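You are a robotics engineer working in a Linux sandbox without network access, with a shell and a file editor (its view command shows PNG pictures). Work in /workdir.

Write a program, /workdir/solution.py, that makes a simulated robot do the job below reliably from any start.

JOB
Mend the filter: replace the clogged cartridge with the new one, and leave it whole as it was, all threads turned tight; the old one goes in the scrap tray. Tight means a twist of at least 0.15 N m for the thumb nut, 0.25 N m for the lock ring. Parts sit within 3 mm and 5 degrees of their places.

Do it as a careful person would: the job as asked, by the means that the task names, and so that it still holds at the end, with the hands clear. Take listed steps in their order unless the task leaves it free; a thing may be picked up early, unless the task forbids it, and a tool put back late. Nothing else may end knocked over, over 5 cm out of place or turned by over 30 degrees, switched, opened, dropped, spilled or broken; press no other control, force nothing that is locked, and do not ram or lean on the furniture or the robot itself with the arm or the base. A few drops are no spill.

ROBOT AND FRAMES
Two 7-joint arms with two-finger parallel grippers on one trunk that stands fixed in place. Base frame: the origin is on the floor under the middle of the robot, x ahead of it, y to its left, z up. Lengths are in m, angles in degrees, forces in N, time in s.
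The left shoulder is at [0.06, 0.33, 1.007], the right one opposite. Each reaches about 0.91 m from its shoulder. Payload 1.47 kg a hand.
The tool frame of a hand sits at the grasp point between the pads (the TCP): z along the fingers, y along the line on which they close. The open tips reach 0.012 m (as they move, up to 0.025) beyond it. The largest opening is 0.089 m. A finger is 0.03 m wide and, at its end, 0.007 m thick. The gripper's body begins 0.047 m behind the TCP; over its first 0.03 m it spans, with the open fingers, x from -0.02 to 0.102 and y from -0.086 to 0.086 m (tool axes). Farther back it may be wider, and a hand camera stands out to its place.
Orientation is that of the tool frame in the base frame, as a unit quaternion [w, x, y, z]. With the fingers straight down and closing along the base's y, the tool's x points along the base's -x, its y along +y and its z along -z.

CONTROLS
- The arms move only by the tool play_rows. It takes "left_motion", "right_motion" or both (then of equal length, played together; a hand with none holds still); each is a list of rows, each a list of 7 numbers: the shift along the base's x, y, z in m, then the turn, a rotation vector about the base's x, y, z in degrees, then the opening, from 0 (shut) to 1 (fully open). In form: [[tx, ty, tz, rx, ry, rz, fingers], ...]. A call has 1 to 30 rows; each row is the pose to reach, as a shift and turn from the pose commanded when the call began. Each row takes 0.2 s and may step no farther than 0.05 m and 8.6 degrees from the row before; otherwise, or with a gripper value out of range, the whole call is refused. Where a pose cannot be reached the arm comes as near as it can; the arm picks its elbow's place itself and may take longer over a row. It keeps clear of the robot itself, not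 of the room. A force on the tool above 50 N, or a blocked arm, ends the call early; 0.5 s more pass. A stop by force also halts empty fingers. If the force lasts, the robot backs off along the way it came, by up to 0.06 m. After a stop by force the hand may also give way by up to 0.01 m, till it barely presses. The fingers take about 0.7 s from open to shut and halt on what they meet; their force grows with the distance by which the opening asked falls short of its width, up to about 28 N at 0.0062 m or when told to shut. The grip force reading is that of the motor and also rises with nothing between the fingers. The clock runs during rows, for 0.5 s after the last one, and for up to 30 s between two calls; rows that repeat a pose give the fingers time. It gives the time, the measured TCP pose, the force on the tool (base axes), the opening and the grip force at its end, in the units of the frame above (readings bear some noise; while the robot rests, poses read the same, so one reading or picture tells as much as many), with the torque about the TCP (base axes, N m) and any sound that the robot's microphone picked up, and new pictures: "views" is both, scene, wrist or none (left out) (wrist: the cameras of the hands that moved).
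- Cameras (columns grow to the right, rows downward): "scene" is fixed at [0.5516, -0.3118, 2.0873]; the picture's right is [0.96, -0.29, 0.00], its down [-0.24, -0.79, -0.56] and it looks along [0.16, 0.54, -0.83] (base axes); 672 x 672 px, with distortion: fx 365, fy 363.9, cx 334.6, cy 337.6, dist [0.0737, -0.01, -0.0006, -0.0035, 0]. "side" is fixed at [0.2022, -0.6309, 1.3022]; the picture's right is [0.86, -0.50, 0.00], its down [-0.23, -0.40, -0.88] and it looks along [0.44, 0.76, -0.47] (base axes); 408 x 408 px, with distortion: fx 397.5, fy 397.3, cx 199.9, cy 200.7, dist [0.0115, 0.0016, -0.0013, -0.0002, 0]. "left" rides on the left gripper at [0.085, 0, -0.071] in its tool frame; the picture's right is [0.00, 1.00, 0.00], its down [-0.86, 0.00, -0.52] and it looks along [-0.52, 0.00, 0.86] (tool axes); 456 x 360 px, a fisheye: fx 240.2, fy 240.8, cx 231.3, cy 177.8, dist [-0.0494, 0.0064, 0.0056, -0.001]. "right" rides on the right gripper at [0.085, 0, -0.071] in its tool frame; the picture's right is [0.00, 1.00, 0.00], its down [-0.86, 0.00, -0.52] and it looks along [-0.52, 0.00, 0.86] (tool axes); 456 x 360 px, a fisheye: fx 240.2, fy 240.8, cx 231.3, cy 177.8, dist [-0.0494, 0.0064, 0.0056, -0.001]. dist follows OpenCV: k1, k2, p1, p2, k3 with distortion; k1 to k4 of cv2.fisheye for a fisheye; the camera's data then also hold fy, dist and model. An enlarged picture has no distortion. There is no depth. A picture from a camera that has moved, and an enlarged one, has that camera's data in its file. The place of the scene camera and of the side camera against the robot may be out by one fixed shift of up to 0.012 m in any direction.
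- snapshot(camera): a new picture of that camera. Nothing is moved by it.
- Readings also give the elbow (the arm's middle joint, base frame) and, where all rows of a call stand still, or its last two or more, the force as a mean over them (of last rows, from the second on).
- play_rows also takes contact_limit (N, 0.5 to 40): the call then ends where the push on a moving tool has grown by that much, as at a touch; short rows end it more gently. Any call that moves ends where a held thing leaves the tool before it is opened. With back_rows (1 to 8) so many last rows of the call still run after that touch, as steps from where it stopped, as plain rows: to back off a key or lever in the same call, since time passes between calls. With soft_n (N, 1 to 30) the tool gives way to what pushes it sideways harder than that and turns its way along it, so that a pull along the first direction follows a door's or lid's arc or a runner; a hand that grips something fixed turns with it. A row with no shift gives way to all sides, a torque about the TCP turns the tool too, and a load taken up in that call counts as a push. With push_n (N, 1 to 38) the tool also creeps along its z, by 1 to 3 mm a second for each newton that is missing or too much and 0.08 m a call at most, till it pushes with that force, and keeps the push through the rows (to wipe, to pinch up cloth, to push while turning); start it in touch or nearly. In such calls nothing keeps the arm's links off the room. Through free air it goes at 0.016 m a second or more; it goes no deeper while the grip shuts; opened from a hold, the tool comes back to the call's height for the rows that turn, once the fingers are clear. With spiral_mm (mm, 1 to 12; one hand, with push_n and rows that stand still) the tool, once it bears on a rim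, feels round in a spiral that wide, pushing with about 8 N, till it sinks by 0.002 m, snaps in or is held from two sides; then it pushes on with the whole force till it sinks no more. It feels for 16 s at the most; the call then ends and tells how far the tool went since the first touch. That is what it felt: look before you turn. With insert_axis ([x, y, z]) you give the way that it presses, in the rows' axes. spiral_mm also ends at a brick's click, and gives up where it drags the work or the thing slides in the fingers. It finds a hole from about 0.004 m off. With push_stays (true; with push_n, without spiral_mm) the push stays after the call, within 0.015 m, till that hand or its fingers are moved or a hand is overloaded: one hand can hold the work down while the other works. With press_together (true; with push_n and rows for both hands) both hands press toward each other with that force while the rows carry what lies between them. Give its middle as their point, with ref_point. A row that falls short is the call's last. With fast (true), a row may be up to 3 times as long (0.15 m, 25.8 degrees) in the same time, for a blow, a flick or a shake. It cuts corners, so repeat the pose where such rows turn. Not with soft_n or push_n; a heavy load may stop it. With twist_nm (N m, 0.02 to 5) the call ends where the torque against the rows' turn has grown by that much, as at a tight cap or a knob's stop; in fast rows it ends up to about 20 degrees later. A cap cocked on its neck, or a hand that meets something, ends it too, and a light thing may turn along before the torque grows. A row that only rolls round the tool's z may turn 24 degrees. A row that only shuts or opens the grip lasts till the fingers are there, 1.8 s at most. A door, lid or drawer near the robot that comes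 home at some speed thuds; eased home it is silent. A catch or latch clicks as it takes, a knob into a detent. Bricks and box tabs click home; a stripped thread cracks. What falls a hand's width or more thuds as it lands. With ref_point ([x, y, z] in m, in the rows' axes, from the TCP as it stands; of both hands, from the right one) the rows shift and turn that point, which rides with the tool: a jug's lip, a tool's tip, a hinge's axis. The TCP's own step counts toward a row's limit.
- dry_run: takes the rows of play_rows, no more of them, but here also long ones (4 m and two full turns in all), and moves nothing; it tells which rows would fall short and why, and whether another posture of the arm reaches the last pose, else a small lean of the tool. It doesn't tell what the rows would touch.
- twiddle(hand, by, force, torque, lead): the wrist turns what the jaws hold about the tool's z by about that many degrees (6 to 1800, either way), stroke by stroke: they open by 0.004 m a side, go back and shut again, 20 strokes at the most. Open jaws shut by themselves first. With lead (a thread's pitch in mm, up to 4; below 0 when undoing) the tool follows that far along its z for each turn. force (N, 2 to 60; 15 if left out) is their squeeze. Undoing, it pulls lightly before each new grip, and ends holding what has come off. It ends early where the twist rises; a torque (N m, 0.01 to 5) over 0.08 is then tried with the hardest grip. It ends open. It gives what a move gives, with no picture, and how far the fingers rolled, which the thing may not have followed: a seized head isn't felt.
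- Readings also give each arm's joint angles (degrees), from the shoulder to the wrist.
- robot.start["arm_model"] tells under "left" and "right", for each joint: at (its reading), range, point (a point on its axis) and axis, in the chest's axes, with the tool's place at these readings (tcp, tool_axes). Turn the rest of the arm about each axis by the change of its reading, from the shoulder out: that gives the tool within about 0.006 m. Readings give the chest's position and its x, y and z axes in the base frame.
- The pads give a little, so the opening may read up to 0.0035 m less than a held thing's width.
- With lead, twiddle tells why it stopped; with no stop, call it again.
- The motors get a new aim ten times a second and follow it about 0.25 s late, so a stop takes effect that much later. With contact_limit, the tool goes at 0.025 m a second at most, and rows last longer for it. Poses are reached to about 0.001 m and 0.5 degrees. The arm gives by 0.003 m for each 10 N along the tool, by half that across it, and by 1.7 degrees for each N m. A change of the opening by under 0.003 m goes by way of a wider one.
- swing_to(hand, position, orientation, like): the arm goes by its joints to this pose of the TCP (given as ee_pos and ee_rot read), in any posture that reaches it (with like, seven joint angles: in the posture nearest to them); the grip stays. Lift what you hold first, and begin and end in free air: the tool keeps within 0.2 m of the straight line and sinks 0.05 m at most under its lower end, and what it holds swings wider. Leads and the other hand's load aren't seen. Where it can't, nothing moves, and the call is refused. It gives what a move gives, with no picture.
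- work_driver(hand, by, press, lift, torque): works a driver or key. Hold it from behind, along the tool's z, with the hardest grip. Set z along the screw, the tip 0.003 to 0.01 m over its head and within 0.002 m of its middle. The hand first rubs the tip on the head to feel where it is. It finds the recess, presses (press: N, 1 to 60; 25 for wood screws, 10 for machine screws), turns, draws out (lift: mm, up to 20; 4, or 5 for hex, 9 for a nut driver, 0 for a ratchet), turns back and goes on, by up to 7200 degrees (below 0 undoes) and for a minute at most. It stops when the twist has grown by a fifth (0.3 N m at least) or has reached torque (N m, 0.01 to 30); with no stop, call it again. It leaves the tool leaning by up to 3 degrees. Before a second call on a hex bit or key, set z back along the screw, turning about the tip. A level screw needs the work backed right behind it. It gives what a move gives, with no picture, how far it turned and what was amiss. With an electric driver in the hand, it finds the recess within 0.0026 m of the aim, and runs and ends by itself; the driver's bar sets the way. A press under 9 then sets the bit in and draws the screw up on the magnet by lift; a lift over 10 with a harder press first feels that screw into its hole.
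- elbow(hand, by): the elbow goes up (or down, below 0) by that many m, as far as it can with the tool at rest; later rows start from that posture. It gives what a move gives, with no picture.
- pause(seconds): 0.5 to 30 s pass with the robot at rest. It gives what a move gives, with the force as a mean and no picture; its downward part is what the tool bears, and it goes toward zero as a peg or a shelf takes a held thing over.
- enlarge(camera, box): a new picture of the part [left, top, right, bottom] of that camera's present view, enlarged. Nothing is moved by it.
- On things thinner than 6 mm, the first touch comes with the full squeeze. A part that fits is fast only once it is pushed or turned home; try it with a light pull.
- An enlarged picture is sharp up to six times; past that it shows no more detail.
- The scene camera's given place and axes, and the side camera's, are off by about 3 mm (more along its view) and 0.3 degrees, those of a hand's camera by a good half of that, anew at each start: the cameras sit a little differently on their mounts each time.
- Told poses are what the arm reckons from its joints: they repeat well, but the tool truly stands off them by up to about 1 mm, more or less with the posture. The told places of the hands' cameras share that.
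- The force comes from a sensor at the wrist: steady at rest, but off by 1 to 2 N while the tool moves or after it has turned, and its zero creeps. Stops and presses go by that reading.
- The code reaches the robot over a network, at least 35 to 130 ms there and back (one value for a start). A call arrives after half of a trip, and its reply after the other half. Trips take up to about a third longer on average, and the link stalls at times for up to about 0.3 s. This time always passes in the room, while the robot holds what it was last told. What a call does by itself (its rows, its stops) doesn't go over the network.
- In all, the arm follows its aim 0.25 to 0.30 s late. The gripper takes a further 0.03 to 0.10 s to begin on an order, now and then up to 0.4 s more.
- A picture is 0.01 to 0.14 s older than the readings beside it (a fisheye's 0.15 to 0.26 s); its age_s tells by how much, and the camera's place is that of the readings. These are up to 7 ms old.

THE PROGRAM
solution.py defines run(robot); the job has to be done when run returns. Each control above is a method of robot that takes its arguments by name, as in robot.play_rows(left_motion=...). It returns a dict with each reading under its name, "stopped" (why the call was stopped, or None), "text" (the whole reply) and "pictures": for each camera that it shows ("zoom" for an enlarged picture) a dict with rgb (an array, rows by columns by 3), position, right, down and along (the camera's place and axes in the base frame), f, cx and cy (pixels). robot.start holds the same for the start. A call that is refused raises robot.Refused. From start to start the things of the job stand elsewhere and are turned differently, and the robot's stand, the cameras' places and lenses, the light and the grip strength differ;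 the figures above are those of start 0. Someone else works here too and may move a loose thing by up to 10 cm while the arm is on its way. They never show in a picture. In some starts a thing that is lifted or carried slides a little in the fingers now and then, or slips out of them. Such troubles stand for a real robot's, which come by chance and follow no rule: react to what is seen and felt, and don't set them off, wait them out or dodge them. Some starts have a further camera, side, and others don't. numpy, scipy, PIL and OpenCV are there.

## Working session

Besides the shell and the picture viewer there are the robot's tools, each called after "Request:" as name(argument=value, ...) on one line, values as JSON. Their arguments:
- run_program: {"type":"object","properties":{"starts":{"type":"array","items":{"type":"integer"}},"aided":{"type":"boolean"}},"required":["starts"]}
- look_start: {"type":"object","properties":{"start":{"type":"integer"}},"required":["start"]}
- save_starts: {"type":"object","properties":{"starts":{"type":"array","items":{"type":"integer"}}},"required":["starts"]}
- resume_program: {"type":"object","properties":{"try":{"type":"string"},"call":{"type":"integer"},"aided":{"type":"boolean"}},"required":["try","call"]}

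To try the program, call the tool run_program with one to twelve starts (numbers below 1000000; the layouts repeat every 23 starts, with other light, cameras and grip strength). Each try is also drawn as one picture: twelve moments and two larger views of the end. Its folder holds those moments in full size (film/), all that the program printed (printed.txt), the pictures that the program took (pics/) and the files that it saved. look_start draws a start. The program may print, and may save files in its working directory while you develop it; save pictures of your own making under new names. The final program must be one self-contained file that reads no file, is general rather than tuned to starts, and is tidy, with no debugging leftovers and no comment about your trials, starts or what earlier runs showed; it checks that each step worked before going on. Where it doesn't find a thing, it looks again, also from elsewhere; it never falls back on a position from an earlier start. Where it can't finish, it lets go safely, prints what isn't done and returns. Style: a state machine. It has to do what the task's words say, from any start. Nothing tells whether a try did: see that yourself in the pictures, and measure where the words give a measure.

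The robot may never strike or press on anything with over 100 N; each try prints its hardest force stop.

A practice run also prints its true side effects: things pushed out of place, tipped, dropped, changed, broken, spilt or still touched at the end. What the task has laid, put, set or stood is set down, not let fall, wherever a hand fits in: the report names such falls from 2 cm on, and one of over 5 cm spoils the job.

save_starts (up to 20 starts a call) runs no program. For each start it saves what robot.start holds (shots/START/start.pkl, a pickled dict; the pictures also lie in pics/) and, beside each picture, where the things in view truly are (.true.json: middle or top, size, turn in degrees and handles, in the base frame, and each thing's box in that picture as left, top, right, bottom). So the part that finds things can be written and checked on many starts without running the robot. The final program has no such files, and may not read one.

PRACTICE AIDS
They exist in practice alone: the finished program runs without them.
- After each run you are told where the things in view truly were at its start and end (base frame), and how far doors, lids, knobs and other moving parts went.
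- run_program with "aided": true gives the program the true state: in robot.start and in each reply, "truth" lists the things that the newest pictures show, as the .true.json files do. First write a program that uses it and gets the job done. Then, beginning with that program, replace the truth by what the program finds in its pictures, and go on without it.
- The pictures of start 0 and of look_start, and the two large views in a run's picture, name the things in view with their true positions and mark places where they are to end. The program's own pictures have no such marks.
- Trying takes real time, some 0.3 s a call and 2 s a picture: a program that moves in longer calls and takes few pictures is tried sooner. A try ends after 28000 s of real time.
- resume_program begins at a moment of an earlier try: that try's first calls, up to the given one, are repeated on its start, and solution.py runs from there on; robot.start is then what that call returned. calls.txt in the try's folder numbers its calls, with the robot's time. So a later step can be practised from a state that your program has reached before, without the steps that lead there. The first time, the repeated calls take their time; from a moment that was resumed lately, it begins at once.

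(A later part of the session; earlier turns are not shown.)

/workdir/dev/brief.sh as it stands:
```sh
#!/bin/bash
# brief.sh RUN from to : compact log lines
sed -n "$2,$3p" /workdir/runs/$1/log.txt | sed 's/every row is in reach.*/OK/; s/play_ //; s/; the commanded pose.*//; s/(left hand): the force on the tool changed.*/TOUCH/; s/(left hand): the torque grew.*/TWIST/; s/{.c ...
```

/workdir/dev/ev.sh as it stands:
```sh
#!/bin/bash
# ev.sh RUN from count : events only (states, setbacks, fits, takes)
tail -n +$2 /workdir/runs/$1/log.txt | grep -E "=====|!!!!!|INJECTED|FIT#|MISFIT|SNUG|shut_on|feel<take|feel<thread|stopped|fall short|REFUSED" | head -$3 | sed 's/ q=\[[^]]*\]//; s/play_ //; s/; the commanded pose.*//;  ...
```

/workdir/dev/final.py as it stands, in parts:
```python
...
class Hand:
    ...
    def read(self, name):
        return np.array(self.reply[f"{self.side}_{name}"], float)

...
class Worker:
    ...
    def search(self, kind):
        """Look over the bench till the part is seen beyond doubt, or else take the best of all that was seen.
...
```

```bash
cd /workdir && cat > /tmp/lo.py <<'EOF'
import re,glob
tot={}
for f in sorted(glob.glob('runs/01[89]_*/log.txt')):
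    L=[l for l in open(f).read().split('\n')]; state=''
    for i,l in enumerate(L):
        if l.startswith('====='): state=l.split()[1]
        if 'feel<lower_on' in l and 'feel<lower_on' not in L[i+1]:
            bad='move<lower_on' in L[i+1]
            tot.setdefault(state,[0,0])[bad]+=1
            if bad:
                fits=[x for x in L[i-5:i] if 'FIT#' in x]
                print(f.split('/')[1],state,re.search(r'p=\[[^]]*\]',l)[0],'T' if 'stopped' in l else '-',[re.search(r'score=\S+',x)[0][6:]+re.search(r' tilt \d+ err=\[.*\]',x)[0] for x in fits])
        if 'FIT#' in l and 'enlar look<thread_on' in L[i-2] and "rod's" in L[i-1] and 'lower_on' not in L[i+1]:
            print('   slid?',f.split('/')[1],state,l.strip()[:140])
print(tot)
EOF
python3 /tmp/lo.py | cut -c1-200
```

```text
   slid? 018_start15 fit_new FIT#38 new cartridge c=[0.6841 0.1945 0.9749] tilt=0 hd=-20 score=0.55 moved=0.1 true=[0.685, 0.195, 0.976] tilt 0 err=[-0.9 -0.5 -1.1] 0.1s
   slid? 018_start16 fit_new FIT#155 new cartridge c=[0.6172 0.3668 0.9757] tilt=0 hd=162 score=0.48 moved=1.1 true=[0.617, 0.366, 0.975] tilt 0 err=[0.2 0.8 0.7] 0.0s
   slid? 018_start16 fit_disc FIT#159 end disc c=[0.6159 0.3664 0.9438] tilt=0 hd=0 score=0.57 moved=1.4 true=[0.617, 0.366, 0.944] tilt 1 err=[-1.1  0.4 -0.2] 0.1s
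   slid? 018_start16 fit_nut FIT#166 thumb nut c=[0.6219 0.3666 0.9455] tilt=0 hd=0 score=0.63 moved=0.2 true=[0.621, 0.366, 0.945] tilt 0 err=[0.9 0.6 0.5] 0.0s
   slid? 018_start16 fit_dome FIT#173 lock ring c=[0.606  0.3643 0.9491] tilt=0 hd=8 score=0.52 moved=0.6 true=[0.606, 0.364, 0.949] tilt 0 err=[-0.   0.3  0.1] 0.0s
   slid? 018_start18 fit_new FIT#29 new cartridge c=[0.6772 0.1153 0.9747] tilt=0 hd=-168 score=0.49 moved=0.3 true=[0.677, 0.116, 0.975] tilt 1 err=[ 0.2 -0.7 -0.3] 0.1
   slid? 018_start20 fit_new FIT#26 new cartridge c=[0.675  0.1907 0.9747] tilt=0 hd=-8 score=0.52 moved=0.3 true=[0.675, 0.19, 0.975] tilt 0 err=[ 0.   0.7 -0.3] 0.0s
   slid? 018_start20 fit_disc FIT#30 end disc c=[0.6761 0.1904 0.944 ] tilt=0 hd=0 score=0.60 moved=0.3 true=[0.676, 0.19, 0.945] tilt 0 err=[ 0.1  0.4 -1. ] 0.1s
   slid? 018_start49 fit_new FIT#23 new cartridge c=[0.6962 0.1554 0.9743] tilt=0 hd=-145 score=0.48 moved=0.7 true=[0.696, 0.156, 0.975] tilt 0 err=[ 0.2 -0.6 -0.7] 0.0
   slid? 018_start49 fit_disc FIT#36 end disc c=[0.6958 0.1554 0.9433] tilt=0 hd=0 score=0.60 moved=0.2 true=[0.696, 0.156, 0.945] tilt 1 err=[-0.2 -0.6 -1.7] 0.0s
   slid? 018_start49 fit_nut FIT#40 thumb nut c=[0.6999 0.1546 0.9445] tilt=0 hd=0 score=0.70 moved=0.4 true=[0.699, 0.155, 0.945] tilt 0 err=[ 0.9 -0.4 -0.5] 0.1s
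   slid? 018_start51 fit_new FIT#50 new cartridge c=[0.6736 0.2249 0.975 ] tilt=0 hd=-136 score=0.50 moved=0.1 true=[0.674, 0.225, 0.975] tilt 0 err=[-0.4 -0.1  0. ] 0.0
   slid? 018_start51 fit_new FIT#55 new cartridge c=[0.674  0.2249 0.975 ] tilt=0 hd=-16 score=0.54 moved=0.3 true=[0.674, 0.224, 0.975] tilt 0 err=[-0.   0.9  0. ] 0.1s
   slid? 018_start51 fit_disc FIT#59 end disc c=[0.6741 0.2253 0.9434] tilt=0 hd=0 score=0.59 moved=0.2 true=[0.674, 0.225, 0.944] tilt 0 err=[ 0.1  0.3 -0.6] 0.0s
   slid? 018_start51 fit_nut FIT#63 thumb nut c=[0.6812 0.2247 0.9448] tilt=0 hd=0 score=0.58 moved=2.4 true=[0.678, 0.224, 0.941] tilt 0 err=[3.2 0.7 3.8] 0.1s
   slid? 018_start51 fit_nut FIT#68 thumb nut c=[0.6789 0.2247 0.9449] tilt=0 hd=0 score=0.69 moved=0.3 true=[0.679, 0.224, 0.945] tilt 0 err=[-0.1  0.7 -0.1] 0.0s
   slid? 018_start51 fit_dome FIT#81 lock ring c=[0.6614 0.2267 0.9484] tilt=0 hd=23 score=0.48 moved=0.9 true=[0.662, 0.226, 0.949] tilt 0 err=[-0.6  0.7 -0.6] 0.1s
   slid? 018_start53 fit_new FIT#27 new cartridge c=[0.6548 0.126  0.9748] tilt=0 hd=-4 score=0.57 moved=0.2 true=[0.655, 0.126, 0.975] tilt 0 err=[-0.2  0.  -0.2] 0.0s
   slid? 018_start55 fit_new FIT#23 new cartridge c=[0.6784 0.2496 0.9742] tilt=0 hd=-5 score=0.52 moved=0.4 true=[0.678, 0.251, 0.975] tilt 0 err=[ 0.4 -1.4 -0.8] 0.0s
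   slid? 018_start55 fit_disc FIT#30 end disc c=[0.6793 0.2486 0.9442] tilt=0 hd=0 score=0.58 moved=1.5 true=[0.678, 0.25, 0.944] tilt 0 err=[ 1.3 -1.4  0.2] 0.0s
   slid? 018_start55 fit_nut FIT#38 thumb nut c=[0.684  0.2496 0.9449] tilt=0 hd=0 score=0.70 moved=0.4 true=[0.683, 0.251, 0.944] tilt 179 err=[ 1.  -1.4  0.9] 0.0s
   slid? 018_start57 fit_new FIT#33 new cartridge c=[0.6453 0.2285 0.9746] tilt=0 hd=-28 score=0.52 moved=0.4 true=[0.705, 0.031, 0.785] tilt 0 err=[-59.7 197.5 189.6] 0
019_start60 fit_dome p=[0.6631, 0.204, 0.9081] T ['0.95 tilt 0 err=[-0.  -0.7 80.4]', '0.51 tilt 1 err=[-0.1 -0.8 -1. ]']
019_start61 fit_disc p=[0.7174, 0.1898, 0.9219] T ['0.93 tilt 0 err=[ 1.   0.8 81.3]', '0.58 tilt 0 err=[-0.   0.4 -0.3]']
019_start61 fit_nut p=[0.7152, 0.1904, 0.9285] - ['0.78 tilt 0 err=[ 1.2  0.3 81.3]', '0.60 tilt 180 err=[ 1.8 -0.   0. ]']
019_start61 fit_dome p=[0.7113, 0.1925, 0.9081] T ['0.95 tilt 0 err=[ 1.3  0.9 81.3]', '0.54 tilt 1 err=[1.5 0.2 0. ]']
019_start62 fit_disc p=[0.6466, 0.3643, 0.9335] T ['0.92 tilt 0 err=[-1.1 -0.3 80.6]', '0.58 tilt 0 err=[-1.6  0.1 -0.9]']
019_start62 fit_disc p=[0.6464, 0.3639, 0.9337] T ['0.93 tilt 0 err=[-0.9 -0.5 80.6]', '0.57 tilt 0 err=[-1.  -0.7 -0.3]']
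019_start62 fit_disc p=[0.6469, 0.3643, 0.934] T ['0.93 tilt 0 err=[-0.9 -0.4 80.6]', '0.57 tilt 0 err=[-0.9 -0.6 -0.6]']
019_start62 fit_disc p=[0.6472, 0.3639, 0.934] T ['0.93 tilt 0 err=[-1.  -0.4 80.6]', '0.57 tilt 0 err=[-2.2 -0.6 -1.3]']
019_start62 fit_disc p=[0.6461, 0.3642, 0.9336] T ['0.91 tilt 0 err=[-0.8 -0.6 80.6]', '0.57 tilt 0 err=[-0.9 -0.3 -0.5]']
019_start62 fit_disc p=[0.6466, 0.3641, 0.9336] T ['0.93 tilt 0 err=[-0.8 -0.4 80.6]', '0.59 tilt 0 err=[-0.7 -0.5 -0.7]']
019_start62 fit_disc p=[0.6462, 0.3645, 0.921] T ['0.93 tilt 0 err=[-0.6 -0.3 80.6]', '0.58 tilt 0 err=[-0.7 -0.8 -0.9]']
019_start62 fit_disc p=[0.6461, 0.3643, 0.9334] T ['0.93 tilt 0 err=[-0.9 -0.3 80.6]', '0.57 tilt 0 err=[-0.9 -0.5 -0.7]']
019_start62 fit_disc p=[0.6461, 0.3646, 0.9336] T ['0.93 tilt 0 err=[-0.7 -0.4 80.6]', '0.56 tilt 0 err=[-1.7 -0.4 -0.7]']
019_start62 fit_disc p=[0.6459, 0.3645, 0.9217] T ['0.93 tilt 0 err=[-1.  -0.4 80.6]', '0.57 tilt 0 err=[-1.2 -0.6  0.3]']
019_start62 fit_disc p=[0.647, 0.3645, 0.934] T ['0.93 tilt 0 err=[-1.  -0.5 80.6]', '0.56 tilt 1 err=[-2.2 -0.8 -1.6]']
019_start66 fit_disc p=[0.7031, 0.1838, 0.9204] T ['0.90 tilt 0 err=[-0.1  0.7 80.1]', '0.63 tilt 179 err=[-0.3  0.5 -1.3]']
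019_start66 fit_disc p=[0.7037, 0.1833, 0.9208] T ['0.89 tilt 0 err=[-0.2  1.1 80.1]', '0.63 tilt 180 err=[ 0.4  1.5 -1.7]']
019_start66 fit_disc p=[0.7035, 0.1835, 0.921] T ['0.89 tilt 0 err=[-0.1  1.1 80.1]', '0.61 tilt 180 err=[-0.   0.4 -0.6]']
019_start66 fit_nut p=[0.7094, 0.1817, 0.9368] T ['0.71 tilt 0 err=[ 5.4 -0.4 80.1]', '0.64 tilt 0 err=[-0.3  1.  -0.2]']
019_start68 fit_new p=[0.6227, 0.2375, 0.8803] T ['0.90 tilt 0 err=[-0.1  0.1 80.4]', '0.56 tilt 0 err=[-1.2 -0.2 -0.3]']
019_start70 fit_disc p=[0.6539, 0.325, 0.9204] T ['0.96 tilt 0 err=[-0.   1.3 80.4]', '0.62 tilt 0 err=[-0.6  1.1 -1.5]']
   slid? 019_start70 fit_disc FIT#40 end disc c=[0.6212 0.3255 0.9436] tilt=0 hd=0 score=0.60 moved=2.8 true=[0.623, 0.325, 0.947] tilt 1 err=[-1.8  0.5 -3.4] 0.1s
019_start70 fit_nut p=[0.6521, 0.3256, 0.9276] - ['0.84 tilt 0 err=[-0.3  1.2 80.4]', '0.54 tilt 180 err=[ 1.  -0.1 -0.7]']
{'fit_new': [10, 1], 'fit_disc': [8, 16], 'fit_nut': [7, 3], 'fit_dome': [8, 2]}
```

```bash
cd /workdir && n=$(grep -n "===== scrap_old" runs/019_start62/log.txt | head -1 | cut -d: -f1); dev/ev.sh 019_start62 $n 200 | grep -v "rod's tip" | sed 's/clogged //; s/set_opening<//; s/stopped in row [0-9]* //; s/ call .*//' | grep -v "^[0-9]* feel<take" | cut -c1-120 | awk '/===== fit_nut/{exit} {print}' | head -100
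```

```text
===== scrap_old t 309.6
159 shut_on p=[0.6346,0.3648,0.8728] h=3.2 a=50.0 w=0.0328
INJECTED DROP ('scrap_old','move','set_down',1,0.4919298678903756)
!!!!! scrap_old Setback the cartridge slipped out
===== scrap_old t 339.5
FIT#17 cartridge c=[0.7011 0.0236 0.7684] tilt=90 hd=79 score=0.69 true=[0.701,0.025,0.769] tilt 90
FIT#18 cartridge c=[0.7011 0.0236 0.7685] tilt=90 hd=79 score=0.69 true=[0.701,0.025,0.769] tilt 90
FIT#19 cartridge c=[0.6211 0.1749 0.7846] tilt=0 hd=0 score=0.33 true=[0.701,0.025,0.769] tilt 90
FIT#20 cartridge c=[0.7007 0.0237 0.7691] tilt=90 hd=79 score=0.69 true=[0.701,0.025,0.769] tilt 90
FIT#21 cartridge c=[0.5059 0.2062 0.7646] tilt=93 hd=1 score=0.40 true=[0.701,0.025,0.769] tilt 90
FIT#22 cartridge c=[0.7781 0.2192 0.757 ] tilt=90 hd=168 score=0.23 true=[0.701,0.025,0.769] tilt 90
FIT#23 cartridge c=[0.7014 0.0232 0.7674] tilt=90 hd=79 score=0.68 true=[0.701,0.025,0.769] tilt 90
FIT#24 cartridge c=[0.7018 0.0235 0.7699] tilt=90 hd=79 score=0.59 true=[0.701,0.025,0.769] tilt 90
FIT#25 cartridge c=[0.623  0.2098 0.7846] tilt=0 hd=0 score=0.22 true=[0.701,0.025,0.769] tilt 90
FIT#26 cartridge c=[0.7021 0.0233 0.7696] tilt=90 hd=79 score=0.59 true=[0.701,0.025,0.769] tilt 90
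FIT#27 cartridge c=[0.5731 0.539  0.7569] tilt=92 hd=2 score=0.44 true=[0.701,0.025,0.769] tilt 90
FIT#28 cartridge c=[0.7169 0.599  0.7569] tilt=88 hd=89 score=0.25 true=[0.701,0.025,0.769] tilt 90
FIT#29 cartridge c=[0.6274 0.5762 0.7572] tilt=89 hd=1 score=0.36 true=[0.701,0.025,0.769] tilt 90
FIT#30 cartridge c=[0.7002 0.0237 0.7691] tilt=91 hd=79 score=0.84 true=[0.701,0.025,0.769] tilt 90
FIT#31 cartridge c=[0.5798 0.16   0.7657] tilt=85 hd=-179 score=0.33 true=[0.701,0.025,0.769] tilt 90
FIT#32 cartridge c=[ 0.7628 -0.0379  0.7657] tilt=93 hd=91 score=0.44 true=[0.701,0.025,0.769] tilt 90
FIT#33 cartridge c=[0.7002 0.0237 0.7689] tilt=91 hd=79 score=0.84 true=[0.701,0.025,0.769] tilt 90
FIT#34 cartridge c=[ 0.7822 -0.1106  0.7568] tilt=90 hd=90 score=0.28 true=[0.701,0.025,0.769] tilt 90
FIT#35 cartridge c=[ 0.6125 -0.0436  0.7662] tilt=92 hd=91 score=0.39 true=[0.701,0.025,0.769] tilt 90
FIT#36 cartridge c=[0.6055 0.177  0.7846] tilt=0 hd=0 score=0.23 true=[0.701,0.025,0.769] tilt 90
FIT#37 cartridge c=[0.7004 0.0243 0.7703] tilt=90 hd=79 score=0.83 true=[0.701,0.025,0.769] tilt 90
!!!!! scrap_old Setback the cartridge cannot be reached
===== scrap_old t 400.1
FIT#38 cartridge c=[0.701  0.0236 0.769 ] tilt=90 hd=79 score=0.69 true=[0.701,0.025,0.769] tilt 90
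FIT#39 cartridge c=[0.6185 0.1741 0.7846] tilt=0 hd=0 score=0.30 true=[0.701,0.025,0.769] tilt 90
FIT#40 cartridge c=[0.701  0.0236 0.7691] tilt=90 hd=79 score=0.70 true=[0.701,0.025,0.769] tilt 90
FIT#41 cartridge c=[0.7015 0.0232 0.7676] tilt=90 hd=79 score=0.67 true=[0.701,0.025,0.769] tilt 90
FIT#42 cartridge c=[ 0.6675 -0.0389  0.7569] tilt=87 hd=2 score=0.36 true=[0.701,0.025,0.769] tilt 90
FIT#43 cartridge c=[0.702  0.0233 0.7698] tilt=90 hd=79 score=0.59 true=[0.701,0.025,0.769] tilt 90
FIT#44 cartridge c=[0.7019 0.0233 0.7698] tilt=90 hd=79 score=0.58 true=[0.701,0.025,0.769] tilt 90
FIT#45 cartridge c=[0.6305 0.1611 0.7656] tilt=90 hd=111 score=0.23 true=[0.701,0.025,0.769] tilt 90
FIT#46 cartridge c=[0.5732 0.539  0.7566] tilt=93 hd=2 score=0.46 true=[0.701,0.025,0.769] tilt 90
FIT#47 cartridge c=[0.7522 0.6023 0.7568] tilt=88 hd=90 score=0.25 true=[0.701,0.025,0.769] tilt 90
FIT#48 cartridge c=[0.6059 0.596  0.7571] tilt=88 hd=90 score=0.22 true=[0.701,0.025,0.769] tilt 90
FIT#49 cartridge c=[0.7003 0.0235 0.7688] tilt=91 hd=79 score=0.85 true=[0.701,0.025,0.769] tilt 90
FIT#50 cartridge c=[0.6146 0.1481 0.7846] tilt=0 hd=0 score=0.23 true=[0.701,0.025,0.769] tilt 90
FIT#51 cartridge c=[ 0.7272 -0.0397  0.7658] tilt=90 hd=91 score=0.30 true=[0.701,0.025,0.769] tilt 90
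FIT#52 cartridge c=[0.7002 0.0235 0.769 ] tilt=91 hd=79 score=0.85 true=[0.701,0.025,0.769] tilt 90
FIT#53 cartridge c=[ 0.6127 -0.0418  0.765 ] tilt=93 hd=91 score=0.51 true=[0.701,0.025,0.769] tilt 90
FIT#54 cartridge c=[ 0.7356 -0.0888  0.7565] tilt=86 hd=112 score=0.23 true=[0.701,0.025,0.769] tilt 90
FIT#55 cartridge c=[0.7006 0.0245 0.7699] tilt=90 hd=79 score=0.83 true=[0.701,0.025,0.769] tilt 90
FIT#56 cartridge c=[0.6027 0.157  0.7659] tilt=91 hd=54 score=0.24 true=[0.701,0.025,0.769] tilt 90
FIT#57 cartridge c=[0.7003 0.0243 0.7702] tilt=90 hd=79 score=0.82 true=[0.701,0.025,0.769] tilt 90
FIT#58 cartridge c=[0.5218 0.1753 0.7566] tilt=88 hd=90 score=0.23 true=[0.701,0.025,0.769] tilt 90
FIT#59 cartridge c=[0.7021 0.0232 0.767 ] tilt=91 hd=79 score=0.79 true=[0.701,0.025,0.769] tilt 90
FIT#60 cartridge c=[0.5137 0.3986 0.7569] tilt=88 hd=-0 score=0.30 true=[0.701,0.025,0.769] tilt 90
!!!!! scrap_old Setback the cartridge cannot be reached
===== scrap_old t 463.4
===== fit_new t 463.4
FIT#61 new cartridge c=[0.7452 0.2223 0.7846] tilt=0 hd=0 score=0.71 true=[0.746,0.223,0.785] tilt 0
243 shut_on p=[0.739,0.2237,0.8093] h=-9.1 a=69.8 w=0.0341
FIT#62 new cartridge c=[0.7454 0.2226 0.7849] tilt=0 hd=-179 score=0.61 true=[0.746,0.223,0.785] tilt 0
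INJECTED DROP ('fit_new','move','thread_on',1,0.5201930187707086)
!!!!! fit_new Setback the new cartridge slipped out
MISFIT new cartridge -9.5
===== fit_new t 499.8
FIT#63 new cartridge c=[0.5924 0.468  0.7656] tilt=92 hd=122 score=0.26 true=[0.706,0.235,0.765] tilt 90
FIT#64 new cartridge c=[0.6206 0.1747 0.7846] tilt=0 hd=0 score=0.28 true=[0.706,0.235,0.765] tilt 90
FIT#65 new cartridge c=[0.7504 0.5006 0.7657] tilt=89 hd=156 score=0.38 true=[0.706,0.235,0.765] tilt 90
FIT#66 new cartridge c=[0.7047 0.2335 0.7652] tilt=90 hd=115 score=0.93 true=[0.706,0.235,0.765] tilt 90
FIT#67 new cartridge c=[0.705  0.2337 0.7647] tilt=90 hd=115 score=0.78 true=[0.706,0.235,0.765] tilt 90
273 shut_on p=[0.7048,0.2336,0.7825] h=-64.9 a=89.9 w=0.0341
279 feel<set_down p=[0.7199,0.2202,0.7823] h=70.5 a=90.4 w=0.0335 TOUCH
FIT#68 new cartridge c=[0.7209 0.2187 0.7653] tilt=91 hd=-109 score=0.74 true=[0.722,0.22,0.765] tilt 90
===== fit_new t 548.6
283 dry_r reaches<choose<take_from_bench<pick left hand would fall short: row 4,5,6,7 (row 4: the arm is stretched; shor
284 dry_r reaches<choose<take_from_bench<pick left hand would fall short: row 4,5,6,7,8,9 (row 4: the arm is stretched; 
FIT#69 new cartridge c=[0.7208 0.2193 0.7643] tilt=90 hd=-109 score=0.91 true=[0.722,0.22,0.765] tilt 90
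291 shut_on p=[0.7168,0.2068,0.7779] h=70.6 a=40.1 w=0.0341
294 dry_r reaches<choose<park<put_on left hand would fall short: row 6 (row 6: the arm is stretched; short by 0.004 m an
295 dry_r reaches<choose<park<put_on left hand would fall short: row 6 (row 6: the arm is stretched; short by 0.005 m an
299 feel<set_down p=[0.7131,0.2114,0.8022] h=-129.4 a=120.1 w=0.0341 TOUCH
FIT#70 new cartridge c=[0.7146 0.2135 0.7846] tilt=0 hd=0 score=0.66 true=[0.716,0.215,0.785] tilt 180
===== fit_new t 580.4
FIT#71 new cartridge c=[0.7157 0.2144 0.7846] tilt=0 hd=0 score=0.71 true=[0.716,0.215,0.785] tilt 180
309 shut_on p=[0.71,0.2153,0.809] h=-10.2 a=70.0 w=0.0331
FIT#72 new cartridge c=[0.7155 0.2144 0.785 ] tilt=0 hd=-140 score=0.56 true=[0.716,0.215,0.785] tilt 180
FIT#74 new cartridge c=[0.6161 0.3631 0.9748] tilt=0 hd=3 score=0.51 true=[0.617,0.364,0.974] tilt 180
317 feel<lower_on p=[0.6398,0.3649,0.8762] h=3.6 a=70.1 w=0.0331 TOUCH
323 feel<misfit p=[0.6455,0.3645,0.9126] h=3.4 a=90.1 w=0.0204 TOUCH
MISFIT new cartridge 0.5
===== fit_disc t 623.8
FIT#75 end disc c=[0.5801 0.4999 0.7536] tilt=0 hd=0 score=0.64 true=[0.58,0.501,0.754] tilt 0
331 shut_on p=[0.5804,0.4998,0.7752] h=18.1 a=90.1 w=0.0324
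FIT#76 end disc c=[0.5798 0.5004 0.7537] tilt=0 hd=0 score=0.55 true=[0.58,0.5,0.754] tilt 0
FIT#78 end disc c=[0.6154 0.3631 0.9431] tilt=0 hd=0 score=0.58 true=[0.617,0.363,0.944] tilt 0
338 feel<lower_on p=[0.6466,0.3643,0.9335] h=3.4 a=90.2 w=0.0324 TOUCH
342 feel<set_down p=[0.6006,0.5199,0.7746] h=19.6 a=89.9 w=0.0324 TOUCH
FIT#79 end disc c=[0.6007 0.5197 0.7536] tilt=0 hd=0 score=0.62 true=[0.6,0.52,0.754] tilt 0
===== fit_disc t 658.6
FIT#80 end disc c=[0.6005 0.5197 0.7536] tilt=0 hd=0 score=0.64 true=[0.6,0.52,0.754] tilt 0
352 shut_on p=[0.6004,0.5195,0.775] h=19.6 a=90.0 w=0.0324
FIT#81 end disc c=[0.6001 0.5201 0.7535] tilt=0 hd=0 score=0.56 true=[0.6,0.52,0.754] tilt 0
FIT#83 end disc c=[0.615  0.3623 0.9437] tilt=0 hd=0 score=0.57 true=[0.616,0.363,0.944] tilt 0
359 feel<lower_on p=[0.6464,0.3639,0.9337] h=3.6 a=90.0 w=0.0324 TOUCH
```

```bash
cd /workdir
cat > solution.py <<'EOF'
import numpy as np
def run(robot):
    r = robot.start
    def show(tag, r):
        extra = [l for l in r['text'].split('\n') if not l.startswith(('left_', 'right_', 't:', 'chest', 'left joints', 'right joints'))]
        print(tag, r['t'], r['left_ee_pos'], r['left_contact_force'], r['left_gripper_width'], ' | '.join(extra)[:330])
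    def go(d, n=1, **k):
        return robot.play_rows(left_motion=[[*(np.array(d) * min(1, (i + 1) / n)).tolist(), 0, 0, 0, 0] for i in range(n + 1)], **k)
    show('start', r)
    top = np.array(r['left_ee_pos']) + [0, 0, 0.01]
    for off, push, mm in (((0, 0), 4, 2), ((0.002, 0), 4, 3), ((0, -0.002), 4, 3), ((-0.0015, 0.001), 2, 2), ((-0.001, 0), 4, 2)):
        r = go(top - r['left_ee_pos'], 4)
        r = go([*off, 0], 1)
        r = go([0, 0, -0.034], 8, contact_limit=4); show(f'feel {off}', r)
        r = go([0, 0, 0], 2, push_n=push, spiral_mm=mm, insert_axis=[0, 0, -1]); show('  spiral', r)
        r = go([0, 0, 0], 2); show('  rest', r)
        top[:2] = r['left_ee_pos'][:2]
    r = go([0, 0, 0], 1, views='wrist')
EOF
```

```text
(no output)
```

Request:
resume_program(try="019_start62", call=338, aided=true)

```text
start 62: the program ran to its end; ended at 719 s after 26 calls; force stops 0; side effects: filter disc is still touched; filter old was dropped, not set down; picture: runs/020_start62/film.png
truly, at the start (base frame, m): filter head middle [0.645, 0.366, 0.829], turned -65.0 degrees; new cartridge middle [0.746, 0.223, 0.785], turned 6.0 degrees; end disc middle [0.645, 0.366, 0.893], turned -65.0 degrees; filter dome middle [0.645, 0.366, 0.866], turned -65.0 degrees; thumb nut middle [0.645, 0.366, 0.904], turned -65.0 degrees; lock ring middle [0.645, 0.366, 0.81], turned -65.0 degrees; clogged cartridge middle [0.645, 0.366, 0.852], turned -65.0 degrees; filter scrap top [0.681, 0.004, 0.753], turned -89.0 degrees; scrap tray middle [0.681, 0.004, 0.764], turned -89.0 degrees
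truly, at the end (base frame, m): filter head middle [0.646, 0.365, 0.829], turned -65.0 degrees; new cartridge middle [0.646, 0.366, 0.852], turned -26.0 degrees; end disc middle [0.646, 0.365, 0.893], turned -67.0 degrees; filter dome middle [0.721, 0.481, 0.804], turned -56.0 degrees; thumb nut middle [0.621, 0.181, 0.755], turned 53.0 degrees; lock ring middle [0.72, 0.481, 0.758], turned 16.0 degrees; clogged cartridge middle [0.701, 0.025, 0.769], turned -11.0 degrees; filter scrap top [0.681, 0.004, 0.753], turned -89.0 degrees; filter board middle [0.676, 0.243, 0.744], turned -89.0 degrees; filter leaflet middle [0.968, 0.18, 0.873], turned -96.0 degrees; scrap tray middle [0.681, 0.004, 0.764], turned -89.0 degrees
0.5, 0.0, 0.9] 0.0324 the left tool went since the first touch: [-0.0003, -0.0001, -0.0078] | stopped in row 3 (left hand): it sank and bears again, or is held from two sides; the commanded pose is now the measured one
  rest 656.3 [0.6465, 0.3648, 0.9136] [0.0, -0.3, 0.1] 0.0324 
feel (0.002, 0) 660.3 [0.648, 0.3649, 0.9347] [-0.8, -0.1, 0.0] 0.0324 stopped in row 4 (left hand): the force on the tool changed by as much as was asked; the commanded pose now lies on the row's line, as far along as the tool got
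  spiral 666.0 [0.646, 0.3647, 0.9138] [-0.2, 0.3, 0.4] 0.0324 the left tool went since the first touch: [-0.0022, -0.0001, -0.0211] | stopped in row 3 (left hand): it sank and bears again, or is held from two sides; the commanded pose is now the measured one
  rest 667.2 [0.6461, 0.3647, 0.9138] [-0.1, 0.0, -0.1] 0.0324 
feel (0, -0.002) 671.3 [0.6461, 0.3622, 0.9355] [-0.1, 0.0, 0.1] 0.0324 stopped in row 4 (left hand): the force on the tool changed by as much as was asked; the commanded pose now lies on the row's line, as far along as the tool got
  spiral 676.4 [0.6465, 0.364, 0.9138] [-0.2, 0.0, 0.7] 0.0324 the left tool went since the first touch: [0.0, 0.0006, -0.0202] | stopped in row 3 (left hand): it sank and bears again, or is held from two sides; the commanded pose is now the measured one
  rest 677.6 [0.6466, 0.3641, 0.9138] [-0.2, 0.1, 0.3] 0.0324 
feel (-0.0015, 0.001) 682.7 [0.6454, 0.3648, 0.9139] [0.7, -0.4, 0.9] 0.0324 stopped in row 9 (left hand): the force on the tool changed by as much as was asked; the commanded pose now lies on the row's line, as far along as the tool got
  spiral 694.5 [0.6458, 0.3651, 0.914] [0.1, -0.8, 0.6] 0.0324 the left tool went since the first touch: [0.0004, 0.0003, 0.0001] | stopped in row 3 (left hand): it sank and bears again, or is held from two sides; the commanded pose is now the measured one
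  rest 695.8 [0.6461, 0.3654, 0.914] [-0.1, -0.5, 0.2] 0.0324 
feel (-0.001, 0) 700.9 [0.6455, 0.3653, 0.9138] [0.6, -0.2, 1.0] 0.0324 stopped in row 9 (left hand): the force on the tool changed by as much as was asked; the commanded pose now lies on the row's line, as far along as the tool got
  spiral 716.2 [0.6467, 0.3644, 0.9139] [-0.4, 0.2, 1.0] 0.0324 the left tool went since the first touch: [0.0012, -0.0008, 0.0] | stopped in row 3 (left hand): it sank and bears again, or is held from two sides; the commanded pose is now the measured one
  rest 717.5 [0.6468, 0.3646, 0.9139] [-0.1, -0.2, 0.1] 0.0324
```

```bash
cd /workdir && n=$(grep -n "INJECTED DROP ('fit_new'" runs/019_start63/log.txt | head -1 | cut -d: -f1); dev/ev.sh 019_start63 $n 400 | grep -v "rod's tip" | sed 's/new cartridge//; s/set_opening<//; s/stopped in row [0-9]* //; s/ call .*//' | awk '!/FIT#/ || /score=0\.[5-9]/' | cut -c1-130 | head -42; for s in 68 71; do n=$(grep -n "INJECTED DROP ('fit_\(nut\|disc\)'" runs/019_start$s/log.txt | head -1 | cut -d: -f1); dev/brief.sh 019_start$s $n $((n+2)); done
```

```text
INJECTED DROP ('fit_new','move','thread_on',1,0.842323123940623)
!!!!! fit_new Setback the  slipped out
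MISFIT  -9.4
===== fit_new t 457.7
FIT#31  c=[ 0.6857 -0.1122  0.7886] tilt=0 hd=0 score=0.69 true=[0.333,0.913,0.016] tilt 90
FIT#42  c=[ 0.685  -0.1133  0.7886] tilt=0 hd=0 score=0.70 true=[0.333,0.913,0.016] tilt 90
FIT#49  c=[ 0.6853 -0.1121  0.7886] tilt=0 hd=0 score=0.69 true=[0.333,0.913,0.016] tilt 90
FIT#56  c=[ 0.6858 -0.1124  0.7886] tilt=0 hd=0 score=0.68 true=[0.333,0.913,0.016] tilt 90
FIT#67  c=[ 0.6851 -0.1135  0.7886] tilt=0 hd=0 score=0.70 true=[0.333,0.913,0.016] tilt 90
FIT#74  c=[ 0.6853 -0.1125  0.7886] tilt=0 hd=0 score=0.69 true=[0.333,0.913,0.016] tilt 90
296 feel<take p=[0.6947,0.0878,0.7932] h=-114.5 a=120.1 w=0.0788
297 shut_on p=[0.6947,0.0877,0.7934] h=-114.5 a=120.1 w=0.0
!!!!! fit_new Setback the fingers missed the 
===== fit_new t 645.9
FIT#82  c=[ 0.6858 -0.1123  0.7886] tilt=0 hd=0 score=0.70 true=[0.333,0.913,0.016] tilt 90
FIT#93  c=[ 0.6847 -0.1137  0.7886] tilt=0 hd=0 score=0.70 true=[0.333,0.913,0.016] tilt 90
FIT#99  c=[ 0.6855 -0.1128  0.7886] tilt=0 hd=0 score=0.69 true=[0.333,0.913,0.016] tilt 90
FIT#105  c=[ 0.6859 -0.1124  0.7886] tilt=0 hd=0 score=0.69 true=[0.333,0.913,0.016] tilt 90
FIT#117  c=[ 0.6847 -0.1135  0.7886] tilt=0 hd=0 score=0.71 true=[0.333,0.913,0.016] tilt 90
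FIT#124  c=[ 0.6859 -0.1125  0.7886] tilt=0 hd=0 score=0.68 true=[0.333,0.913,0.016] tilt 90
!!!!! fit_new Setback the  cannot be reached
===== fit_new t 781.9
FIT#130  c=[ 0.6857 -0.1126  0.7886] tilt=0 hd=0 score=0.70 true=[0.333,0.913,0.016] tilt 90
FIT#142  c=[ 0.685  -0.1138  0.7886] tilt=0 hd=0 score=0.70 true=[0.333,0.913,0.016] tilt 90
FIT#149  c=[ 0.6856 -0.1124  0.7886] tilt=0 hd=0 score=0.69 true=[0.333,0.913,0.016] tilt 90
FIT#156  c=[ 0.6859 -0.1121  0.7886] tilt=0 hd=0 score=0.70 true=[0.333,0.913,0.016] tilt 90
FIT#167  c=[ 0.6848 -0.1136  0.7886] tilt=0 hd=0 score=0.70 true=[0.333,0.913,0.016] tilt 90
FIT#173  c=[ 0.6854 -0.1122  0.7886] tilt=0 hd=0 score=0.68 true=[0.333,0.913,0.016] tilt 90
FIT#182  c=[ 0.686  -0.1123  0.7886] tilt=0 hd=0 score=0.69 true=[0.333,0.913,0.016] tilt 90
FIT#193  c=[ 0.6849 -0.1136  0.7886] tilt=0 hd=0 score=0.69 true=[0.333,0.913,0.016] tilt 90
FIT#199  c=[ 0.6856 -0.1121  0.7886] tilt=0 hd=0 score=0.69 true=[0.333,0.913,0.016] tilt 90
!!!!! fit_new Setback the  keeps eluding the hand
===== fit_new t 1020.7
FIT#206  c=[ 0.6859 -0.1125  0.7886] tilt=0 hd=0 score=0.70 true=[0.333,0.913,0.016] tilt 90
FIT#218  c=[ 0.6847 -0.1136  0.7886] tilt=0 hd=0 score=0.71 true=[0.333,0.913,0.016] tilt 90
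FIT#224  c=[ 0.6859 -0.1128  0.7886] tilt=0 hd=0 score=0.70 true=[0.333,0.913,0.016] tilt 90
FIT#232  c=[ 0.6859 -0.1122  0.7886] tilt=0 hd=0 score=0.70 true=[0.333,0.913,0.016] tilt 90
FIT#243  c=[ 0.6849 -0.1135  0.7886] tilt=0 hd=0 score=0.71 true=[0.333,0.913,0.016] tilt 90
FIT#250  c=[ 0.6854 -0.1124  0.7886] tilt=0 hd=0 score=0.69 true=[0.333,0.913,0.016] tilt 90
FIT#256  c=[ 0.6858 -0.1123  0.7886] tilt=0 hd=0 score=0.69 true=[0.333,0.913,0.016] tilt 90
FIT#267  c=[ 0.685  -0.1134  0.7886] tilt=0 hd=0 score=0.70 true=[0.333,0.913,0.016] tilt 90
FIT#274  c=[ 0.6853 -0.1119  0.7886] tilt=0 hd=0 score=0.69 true=[0.333,0.913,0.016] tilt 90
      INJECTED DROP ('fit_nut','move','thread_on',1,0.9480436488574049)
270 pause move<thread_on<put_on<fit_nut t=512.8 p=[0.6038,0.2411,0.9656] h=-9.1 a=89.9 F=[-0.1,0.0,-0.1] Tz=0.0 w=0.0
!!!!! fit_nut Setback the thumb nut slipped out
      INJECTED DROP ('fit_disc','move','thread_on',1,0.8458594346538593)
258 pause move<thread_on<put_on<fit t=494.0 p=[0.6943,0.2717,0.9667] h=-5.3 a=90.0 F=[-0.3,-0.1,0.2] Tz=0.0 w=0.0
!!!!! fit_disc Setback the end disc slipped out
```

```bash
cd /workdir && grep -E "FIT#.*end disc" runs/019_start69/log.txt | awk '/score=0\.[5-9]/' | sed -n 2,8p | cut -c1-170; grep -n "fingers missed" -B8 runs/019_start69/log.txt | grep -E "FIT#|feel<take|shut_on" | sed 's/ q=.*//' | cut -c1-190; grep -E "FIT#.*thumb nut" runs/019_start67/log.txt | awk '/score=0\.[5-9]/' | tail -2 | cut -c1-170
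```

```text
      FIT#104 end disc c=[0.7015 0.2599 0.7538] tilt=0 hd=0 score=0.67 moved=1.1 true=[0.701, 0.26, 0.754] tilt 0 err=[ 0.5 -0.1 -0.2] 0.1s
      FIT#105 end disc c=[0.7023 0.2594 0.7543] tilt=0 hd=0 score=0.59 moved=1.0 true=[0.701, 0.26, 0.754] tilt 0 err=[ 1.3 -0.6  0.3] 0.1s
      FIT#106 end disc c=[0.6086 0.1188 0.7775] tilt=92 hd=45 score=0.57 moved=17.6 true=[0.63, 0.129, 0.775] tilt 41 err=[-21.4 -10.2   2.5] 0.3s
      FIT#108 end disc c=[0.9915 0.2483 0.7568] tilt=88 hd=95 score=0.56 moved=23.3 true=[0.63, 0.129, 0.775] tilt 41 err=[361.5 119.3 -18.2] 0.4s
      FIT#110 end disc c=[0.6259 0.1239 0.7775] tilt=91 hd=59 score=0.55 moved=9.2 true=[0.63, 0.129, 0.775] tilt 41 err=[-4.1 -5.1  2.5] 0.7s
      FIT#115 end disc c=[0.6322 0.0106 0.7656] tilt=93 hd=106 score=0.56 moved=13.8 true=[0.63, 0.129, 0.775] tilt 41 err=[   2.2 -118.4   -9.4] 0.3s
      FIT#117 end disc c=[0.7139 0.0268 0.7776] tilt=93 hd=135 score=0.66 moved=17.7 true=[0.63, 0.129, 0.775] tilt 41 err=[  83.9 -102.2    2.6] 0.4s
348-      FIT#72 clogged cartridge c=[ 0.4596 -0.182   0.7561] tilt=92 hd=90 score=0.37 moved=12.9 true=[0.653, -0.186, 0.782] tilt 67 err=[-193.4    4.   -25.9] 0.2s
352-      FIT#73 clogged cartridge c=[ 0.4585 -0.1769  0.7586] tilt=92 hd=90 score=0.42 moved=3.2 true=[0.653, -0.186, 0.782] tilt 67 err=[-194.5    9.1  -23.4] 0.3s
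354-267 play_ feel<take<take_from_bench<pick t=507.8 p=[0.4583, -0.171, 0.7724] h=90.4 a=109.9 F=[0.1, 0.2, 0.1] Tz=-0.01 w=0.054
355-268 play_ set_opening<shut_on<take<take_from_bench t=508.9 p=[0.4583, -0.171, 0.7725] h=90.4 a=109.9 F=[0.0, 0.2, 0.1] Tz=0.0 w=0.0
816-      FIT#220 end disc c=[0.6304 0.1299 0.7775] tilt=92 hd=47 score=0.35 moved=8.5 true=[0.63, 0.129, 0.775] tilt 41 err=[0.4 0.9 2.5] 0.2s
820-      FIT#221 end disc c=[0.6286 0.1295 0.7789] tilt=97 hd=35 score=0.42 moved=1.4 true=[0.63, 0.129, 0.775] tilt 41 err=[-1.4  0.5  3.9] 0.1s
822-566 play_ feel<take<take_from_bench<pick t=889.6 p=[0.6128, 0.1276, 0.7916] h=-175.0 a=120.1 F=[-0.3, 0.0, 0.1] Tz=0.0 w=0.0747
823-567 play_ set_opening<shut_on<take<take_from_bench t=891.2 p=[0.6136, 0.1284, 0.7924] h=-175.0 a=120.2 F=[-0.4, -0.3, 1.6] Tz=0.01 w=0.01
      FIT#95 thumb nut c=[0.6419 0.0671 0.759 ] tilt=0 hd=0 score=0.82 moved=5.7 true=[0.642, 0.068, 0.759] tilt 0 err=[-0.1 -0.9 -0. ] 0.6s
      FIT#96 thumb nut c=[0.6418 0.0673 0.759 ] tilt=0 hd=0 score=0.82 moved=5.6 true=[0.642, 0.068, 0.759] tilt 0 err=[-0.2 -0.7 -0. ] 0.7s
```

```bash
cd /workdir && sed -n 80,83p runs/019_start69/calls.txt | cut -c1-300; cat > solution.py <<'EOF'
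import numpy as np
def run(robot):
    r = robot.start
    def show(tag, r):
        extra = [l for l in r['text'].split('\n') if not l.startswith(('left_', 'right_', 't:', 'chest', 'left joints', 'right joints'))]
        print(tag, r['t'], r['left_ee_pos'], r['left_contact_force'], ' | '.join(extra)[:100])
        for t in r.get('truth', []):
            if t['name'] in ('filter head', 'filter dome', 'lock ring'): print('     ', t['name'], t['centre'], t['tilt'], end=';')
        print()
    def go(d, n=1, **k):
        return robot.play_rows(left_motion=[[*(np.array(d) * min(1, (i + 1) / n)).tolist(), 0, 0, 0, 0] for i in range(n + 1)], **k)
    show('start', r)
    r = go([0, 0, 0.1235], 8, views='both'); show('lifted', r)
    r = go([-0.047, -0.129, 0], 9, views='both'); show('crossed', r)
EOF
```

```text
80 155.3 s play_rows
81 157.7 s play_rows
82 157.7 s dry_run
83 163.1 s play_rows
```

Request:
resume_program(try="019_start69", call=80, aided=true)

```text
start 69: the program ran to its end; ended at 160 s after 2 calls; force stops 0; side effects: filter bowl is still touched; picture: runs/021_start69/film.png
truly, at the start (base frame, m): filter head middle [0.687, 0.11, 0.829], turned -45.0 degrees; new cartridge middle [0.727, 0.393, 0.756], turned 175.0 degrees; end disc middle [0.687, 0.11, 0.893], turned -45.0 degrees; filter dome middle [0.687, 0.11, 0.866], turned -45.0 degrees; thumb nut middle [0.687, 0.11, 0.904], turned -45.0 degrees; lock ring middle [0.687, 0.11, 0.81], turned -45.0 degrees; clogged cartridge middle [0.687, 0.11, 0.852], turned -45.0 degrees; filter scrap top [0.65, -0.213, 0.753], turned -96.0 degrees
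truly, at the end (base frame, m): filter head middle [0.681, 0.113, 0.829], turned -45.0 degrees; new cartridge middle [0.727, 0.393, 0.756], turned 175.0 degrees; end disc middle [0.681, 0.113, 0.893], turned -45.0 degrees; filter dome middle [0.638, -0.018, 0.99], turned -46.0 degrees; thumb nut middle [0.681, 0.113, 0.904], turned -45.0 degrees; lock ring middle [0.634, -0.017, 0.934], turned 30.0 degrees; clogged cartridge middle [0.681, 0.113, 0.852], turned -45.0 degrees; filter scrap top [0.65, -0.214, 0.753], turned -96.0 degrees; filter board middle [0.677, 0.025, 0.744], turned -96.0 degrees; scrap tray middle [0.65, -0.214, 0.764], turned -96.0 degrees; filter leaflet middle [0.984, 0.024, 0.873], turned -89.0 degrees
start 155.3 [0.6824, 0.1115, 0.9184] [-0.2, 0.1, -0.7] 
      filter head [0.687, 0.11, 0.829] 0;      filter dome [0.688, 0.11, 0.867] 0;      lock ring [0.687, 0.11, 0.815] 0;
lifted 157.6 [0.682, 0.112, 1.0419] [0.0, 0.3, -0.9] 
      filter head [0.681, 0.113, 0.829] 0;      filter dome [0.685, 0.111, 0.99] 4;      lock ring [0.681, 0.113, 0.934] 4;
crossed 160.3 [0.6347, -0.0174, 1.0419] [-0.2, -0.1, -1.0] 
      filter head [0.681, 0.113, 0.829] 0;      filter dome [0.638, -0.018, 0.99] 4;      lock ring [0.634, -0.017, 0.934] 4;
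```

```bash
cd /workdir && cat > solution.py <<'EOF'
import numpy as np
def run(robot):
    r = robot.start
    def show(tag, r):
        extra = [l for l in r['text'].split('\n') if not l.startswith(('left_', 'right_', 't:', 'chest', 'left joints', 'right joints'))]
        print(r['left_ee_pos'], r['left_contact_force'], ' | '.join(extra)[:60], end=' ')
        for t in r.get('truth', []):
            if t['name'] in ('filter head', 'filter dome', 'lock ring'): print(t['name'][-4:], t['centre'], t['tilt'], end=';')
        print()
    def go(d, n=1, **k):
        return robot.play_rows(left_motion=[[*(np.array(d) * min(1, (i + 1) / n)).tolist(), 0, 0, 0, 0] for i in range(n + 1)], **k)
    for i in range(9):
        r = go([0, 0, 0.0137], 1, views='wrist'); show('lifted', r)
EOF
```

```text
(no output)
```

Request:
resume_program(try="019_start69", call=80, aided=true)

```text
start 69: the program ran to its end; ended at 167 s after 9 calls; force stops 0; side effects: filter bowl is still touched; picture: runs/022_start69/film.png
truly, at the start (base frame, m): filter head middle [0.687, 0.11, 0.829], turned -45.0 degrees; new cartridge middle [0.727, 0.393, 0.756], turned 175.0 degrees; end disc middle [0.687, 0.11, 0.893], turned -45.0 degrees; filter dome middle [0.687, 0.11, 0.866], turned -45.0 degrees; thumb nut middle [0.687, 0.11, 0.904], turned -45.0 degrees; lock ring middle [0.687, 0.11, 0.81], turned -45.0 degrees; clogged cartridge middle [0.687, 0.11, 0.852], turned -45.0 degrees; filter scrap top [0.65, -0.213, 0.753], turned -96.0 degrees
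truly, at the end (base frame, m): filter head middle [0.687, 0.11, 0.829], turned -45.0 degrees; new cartridge middle [0.727, 0.393, 0.756], turned 175.0 degrees; end disc middle [0.687, 0.11, 0.893], turned -45.0 degrees; filter dome middle [0.687, 0.11, 0.977], turned -48.0 degrees; thumb nut middle [0.687, 0.11, 0.904], turned -45.0 degrees; lock ring middle [0.687, 0.11, 0.921], turned 29.0 degrees; clogged cartridge middle [0.687, 0.11, 0.852], turned -45.0 degrees; filter scrap top [0.65, -0.214, 0.753], turned -96.0 degrees; filter board middle [0.677, 0.025, 0.744], turned -96.0 degrees; filter leaflet middle [0.984, 0.024, 0.873], turned -89.0 degrees; scrap tray middle [0.65, -0.214, 0.764], turned -96.0 degrees
[0.6829, 0.1119, 0.9339] [-0.5, 0.8, -0.8]  head [0.687, 0.11, 0.829] 0;dome [0.688, 0.11, 0.869] 0;ring [0.687, 0.11, 0.815] 0;
[0.6822, 0.1121, 0.9458] [-0.4, 0.0, -0.9]  head [0.687, 0.11, 0.829] 0;dome [0.688, 0.11, 0.881] 0;ring [0.688, 0.11, 0.825] 0;
[0.6821, 0.1117, 0.9588] [0.0, -0.2, -0.7]  head [0.687, 0.11, 0.829] 0;dome [0.687, 0.11, 0.894] 0;ring [0.687, 0.11, 0.838] 0;
[0.6826, 0.1118, 0.9737] [-0.1, 0.2, -1.1]  head [0.687, 0.11, 0.829] 0;dome [0.688, 0.11, 0.909] 0;ring [0.688, 0.11, 0.853] 0;
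[0.6821, 0.1119, 0.9867] [0.0, 0.2, -0.8]  head [0.687, 0.11, 0.829] 0;dome [0.687, 0.11, 0.922] 0;ring [0.687, 0.111, 0.866] 0;
[0.6822, 0.112, 1.0005] [0.1, 0.1, -0.9]  head [0.687, 0.11, 0.829] 0;dome [0.687, 0.11, 0.936] 0;ring [0.687, 0.111, 0.88] 0;
[0.6822, 0.1122, 1.014] [0.1, -0.1, -0.8]  head [0.687, 0.11, 0.829] 0;dome [0.687, 0.11, 0.949] 0;ring [0.687, 0.111, 0.893] 0;
[0.6822, 0.1121, 1.0285] [-0.2, -0.1, -0.9]  head [0.687, 0.11, 0.829] 0;dome [0.687, 0.11, 0.964] 0;ring [0.687, 0.111, 0.908] 0;
[0.6818, 0.1117, 1.0418] [0.0, -0.1, -0.7]  head [0.687, 0.11, 0.829] 0;dome [0.687, 0.11, 0.977] 0;ring [0.687, 0.11, 0.921] 0;
```

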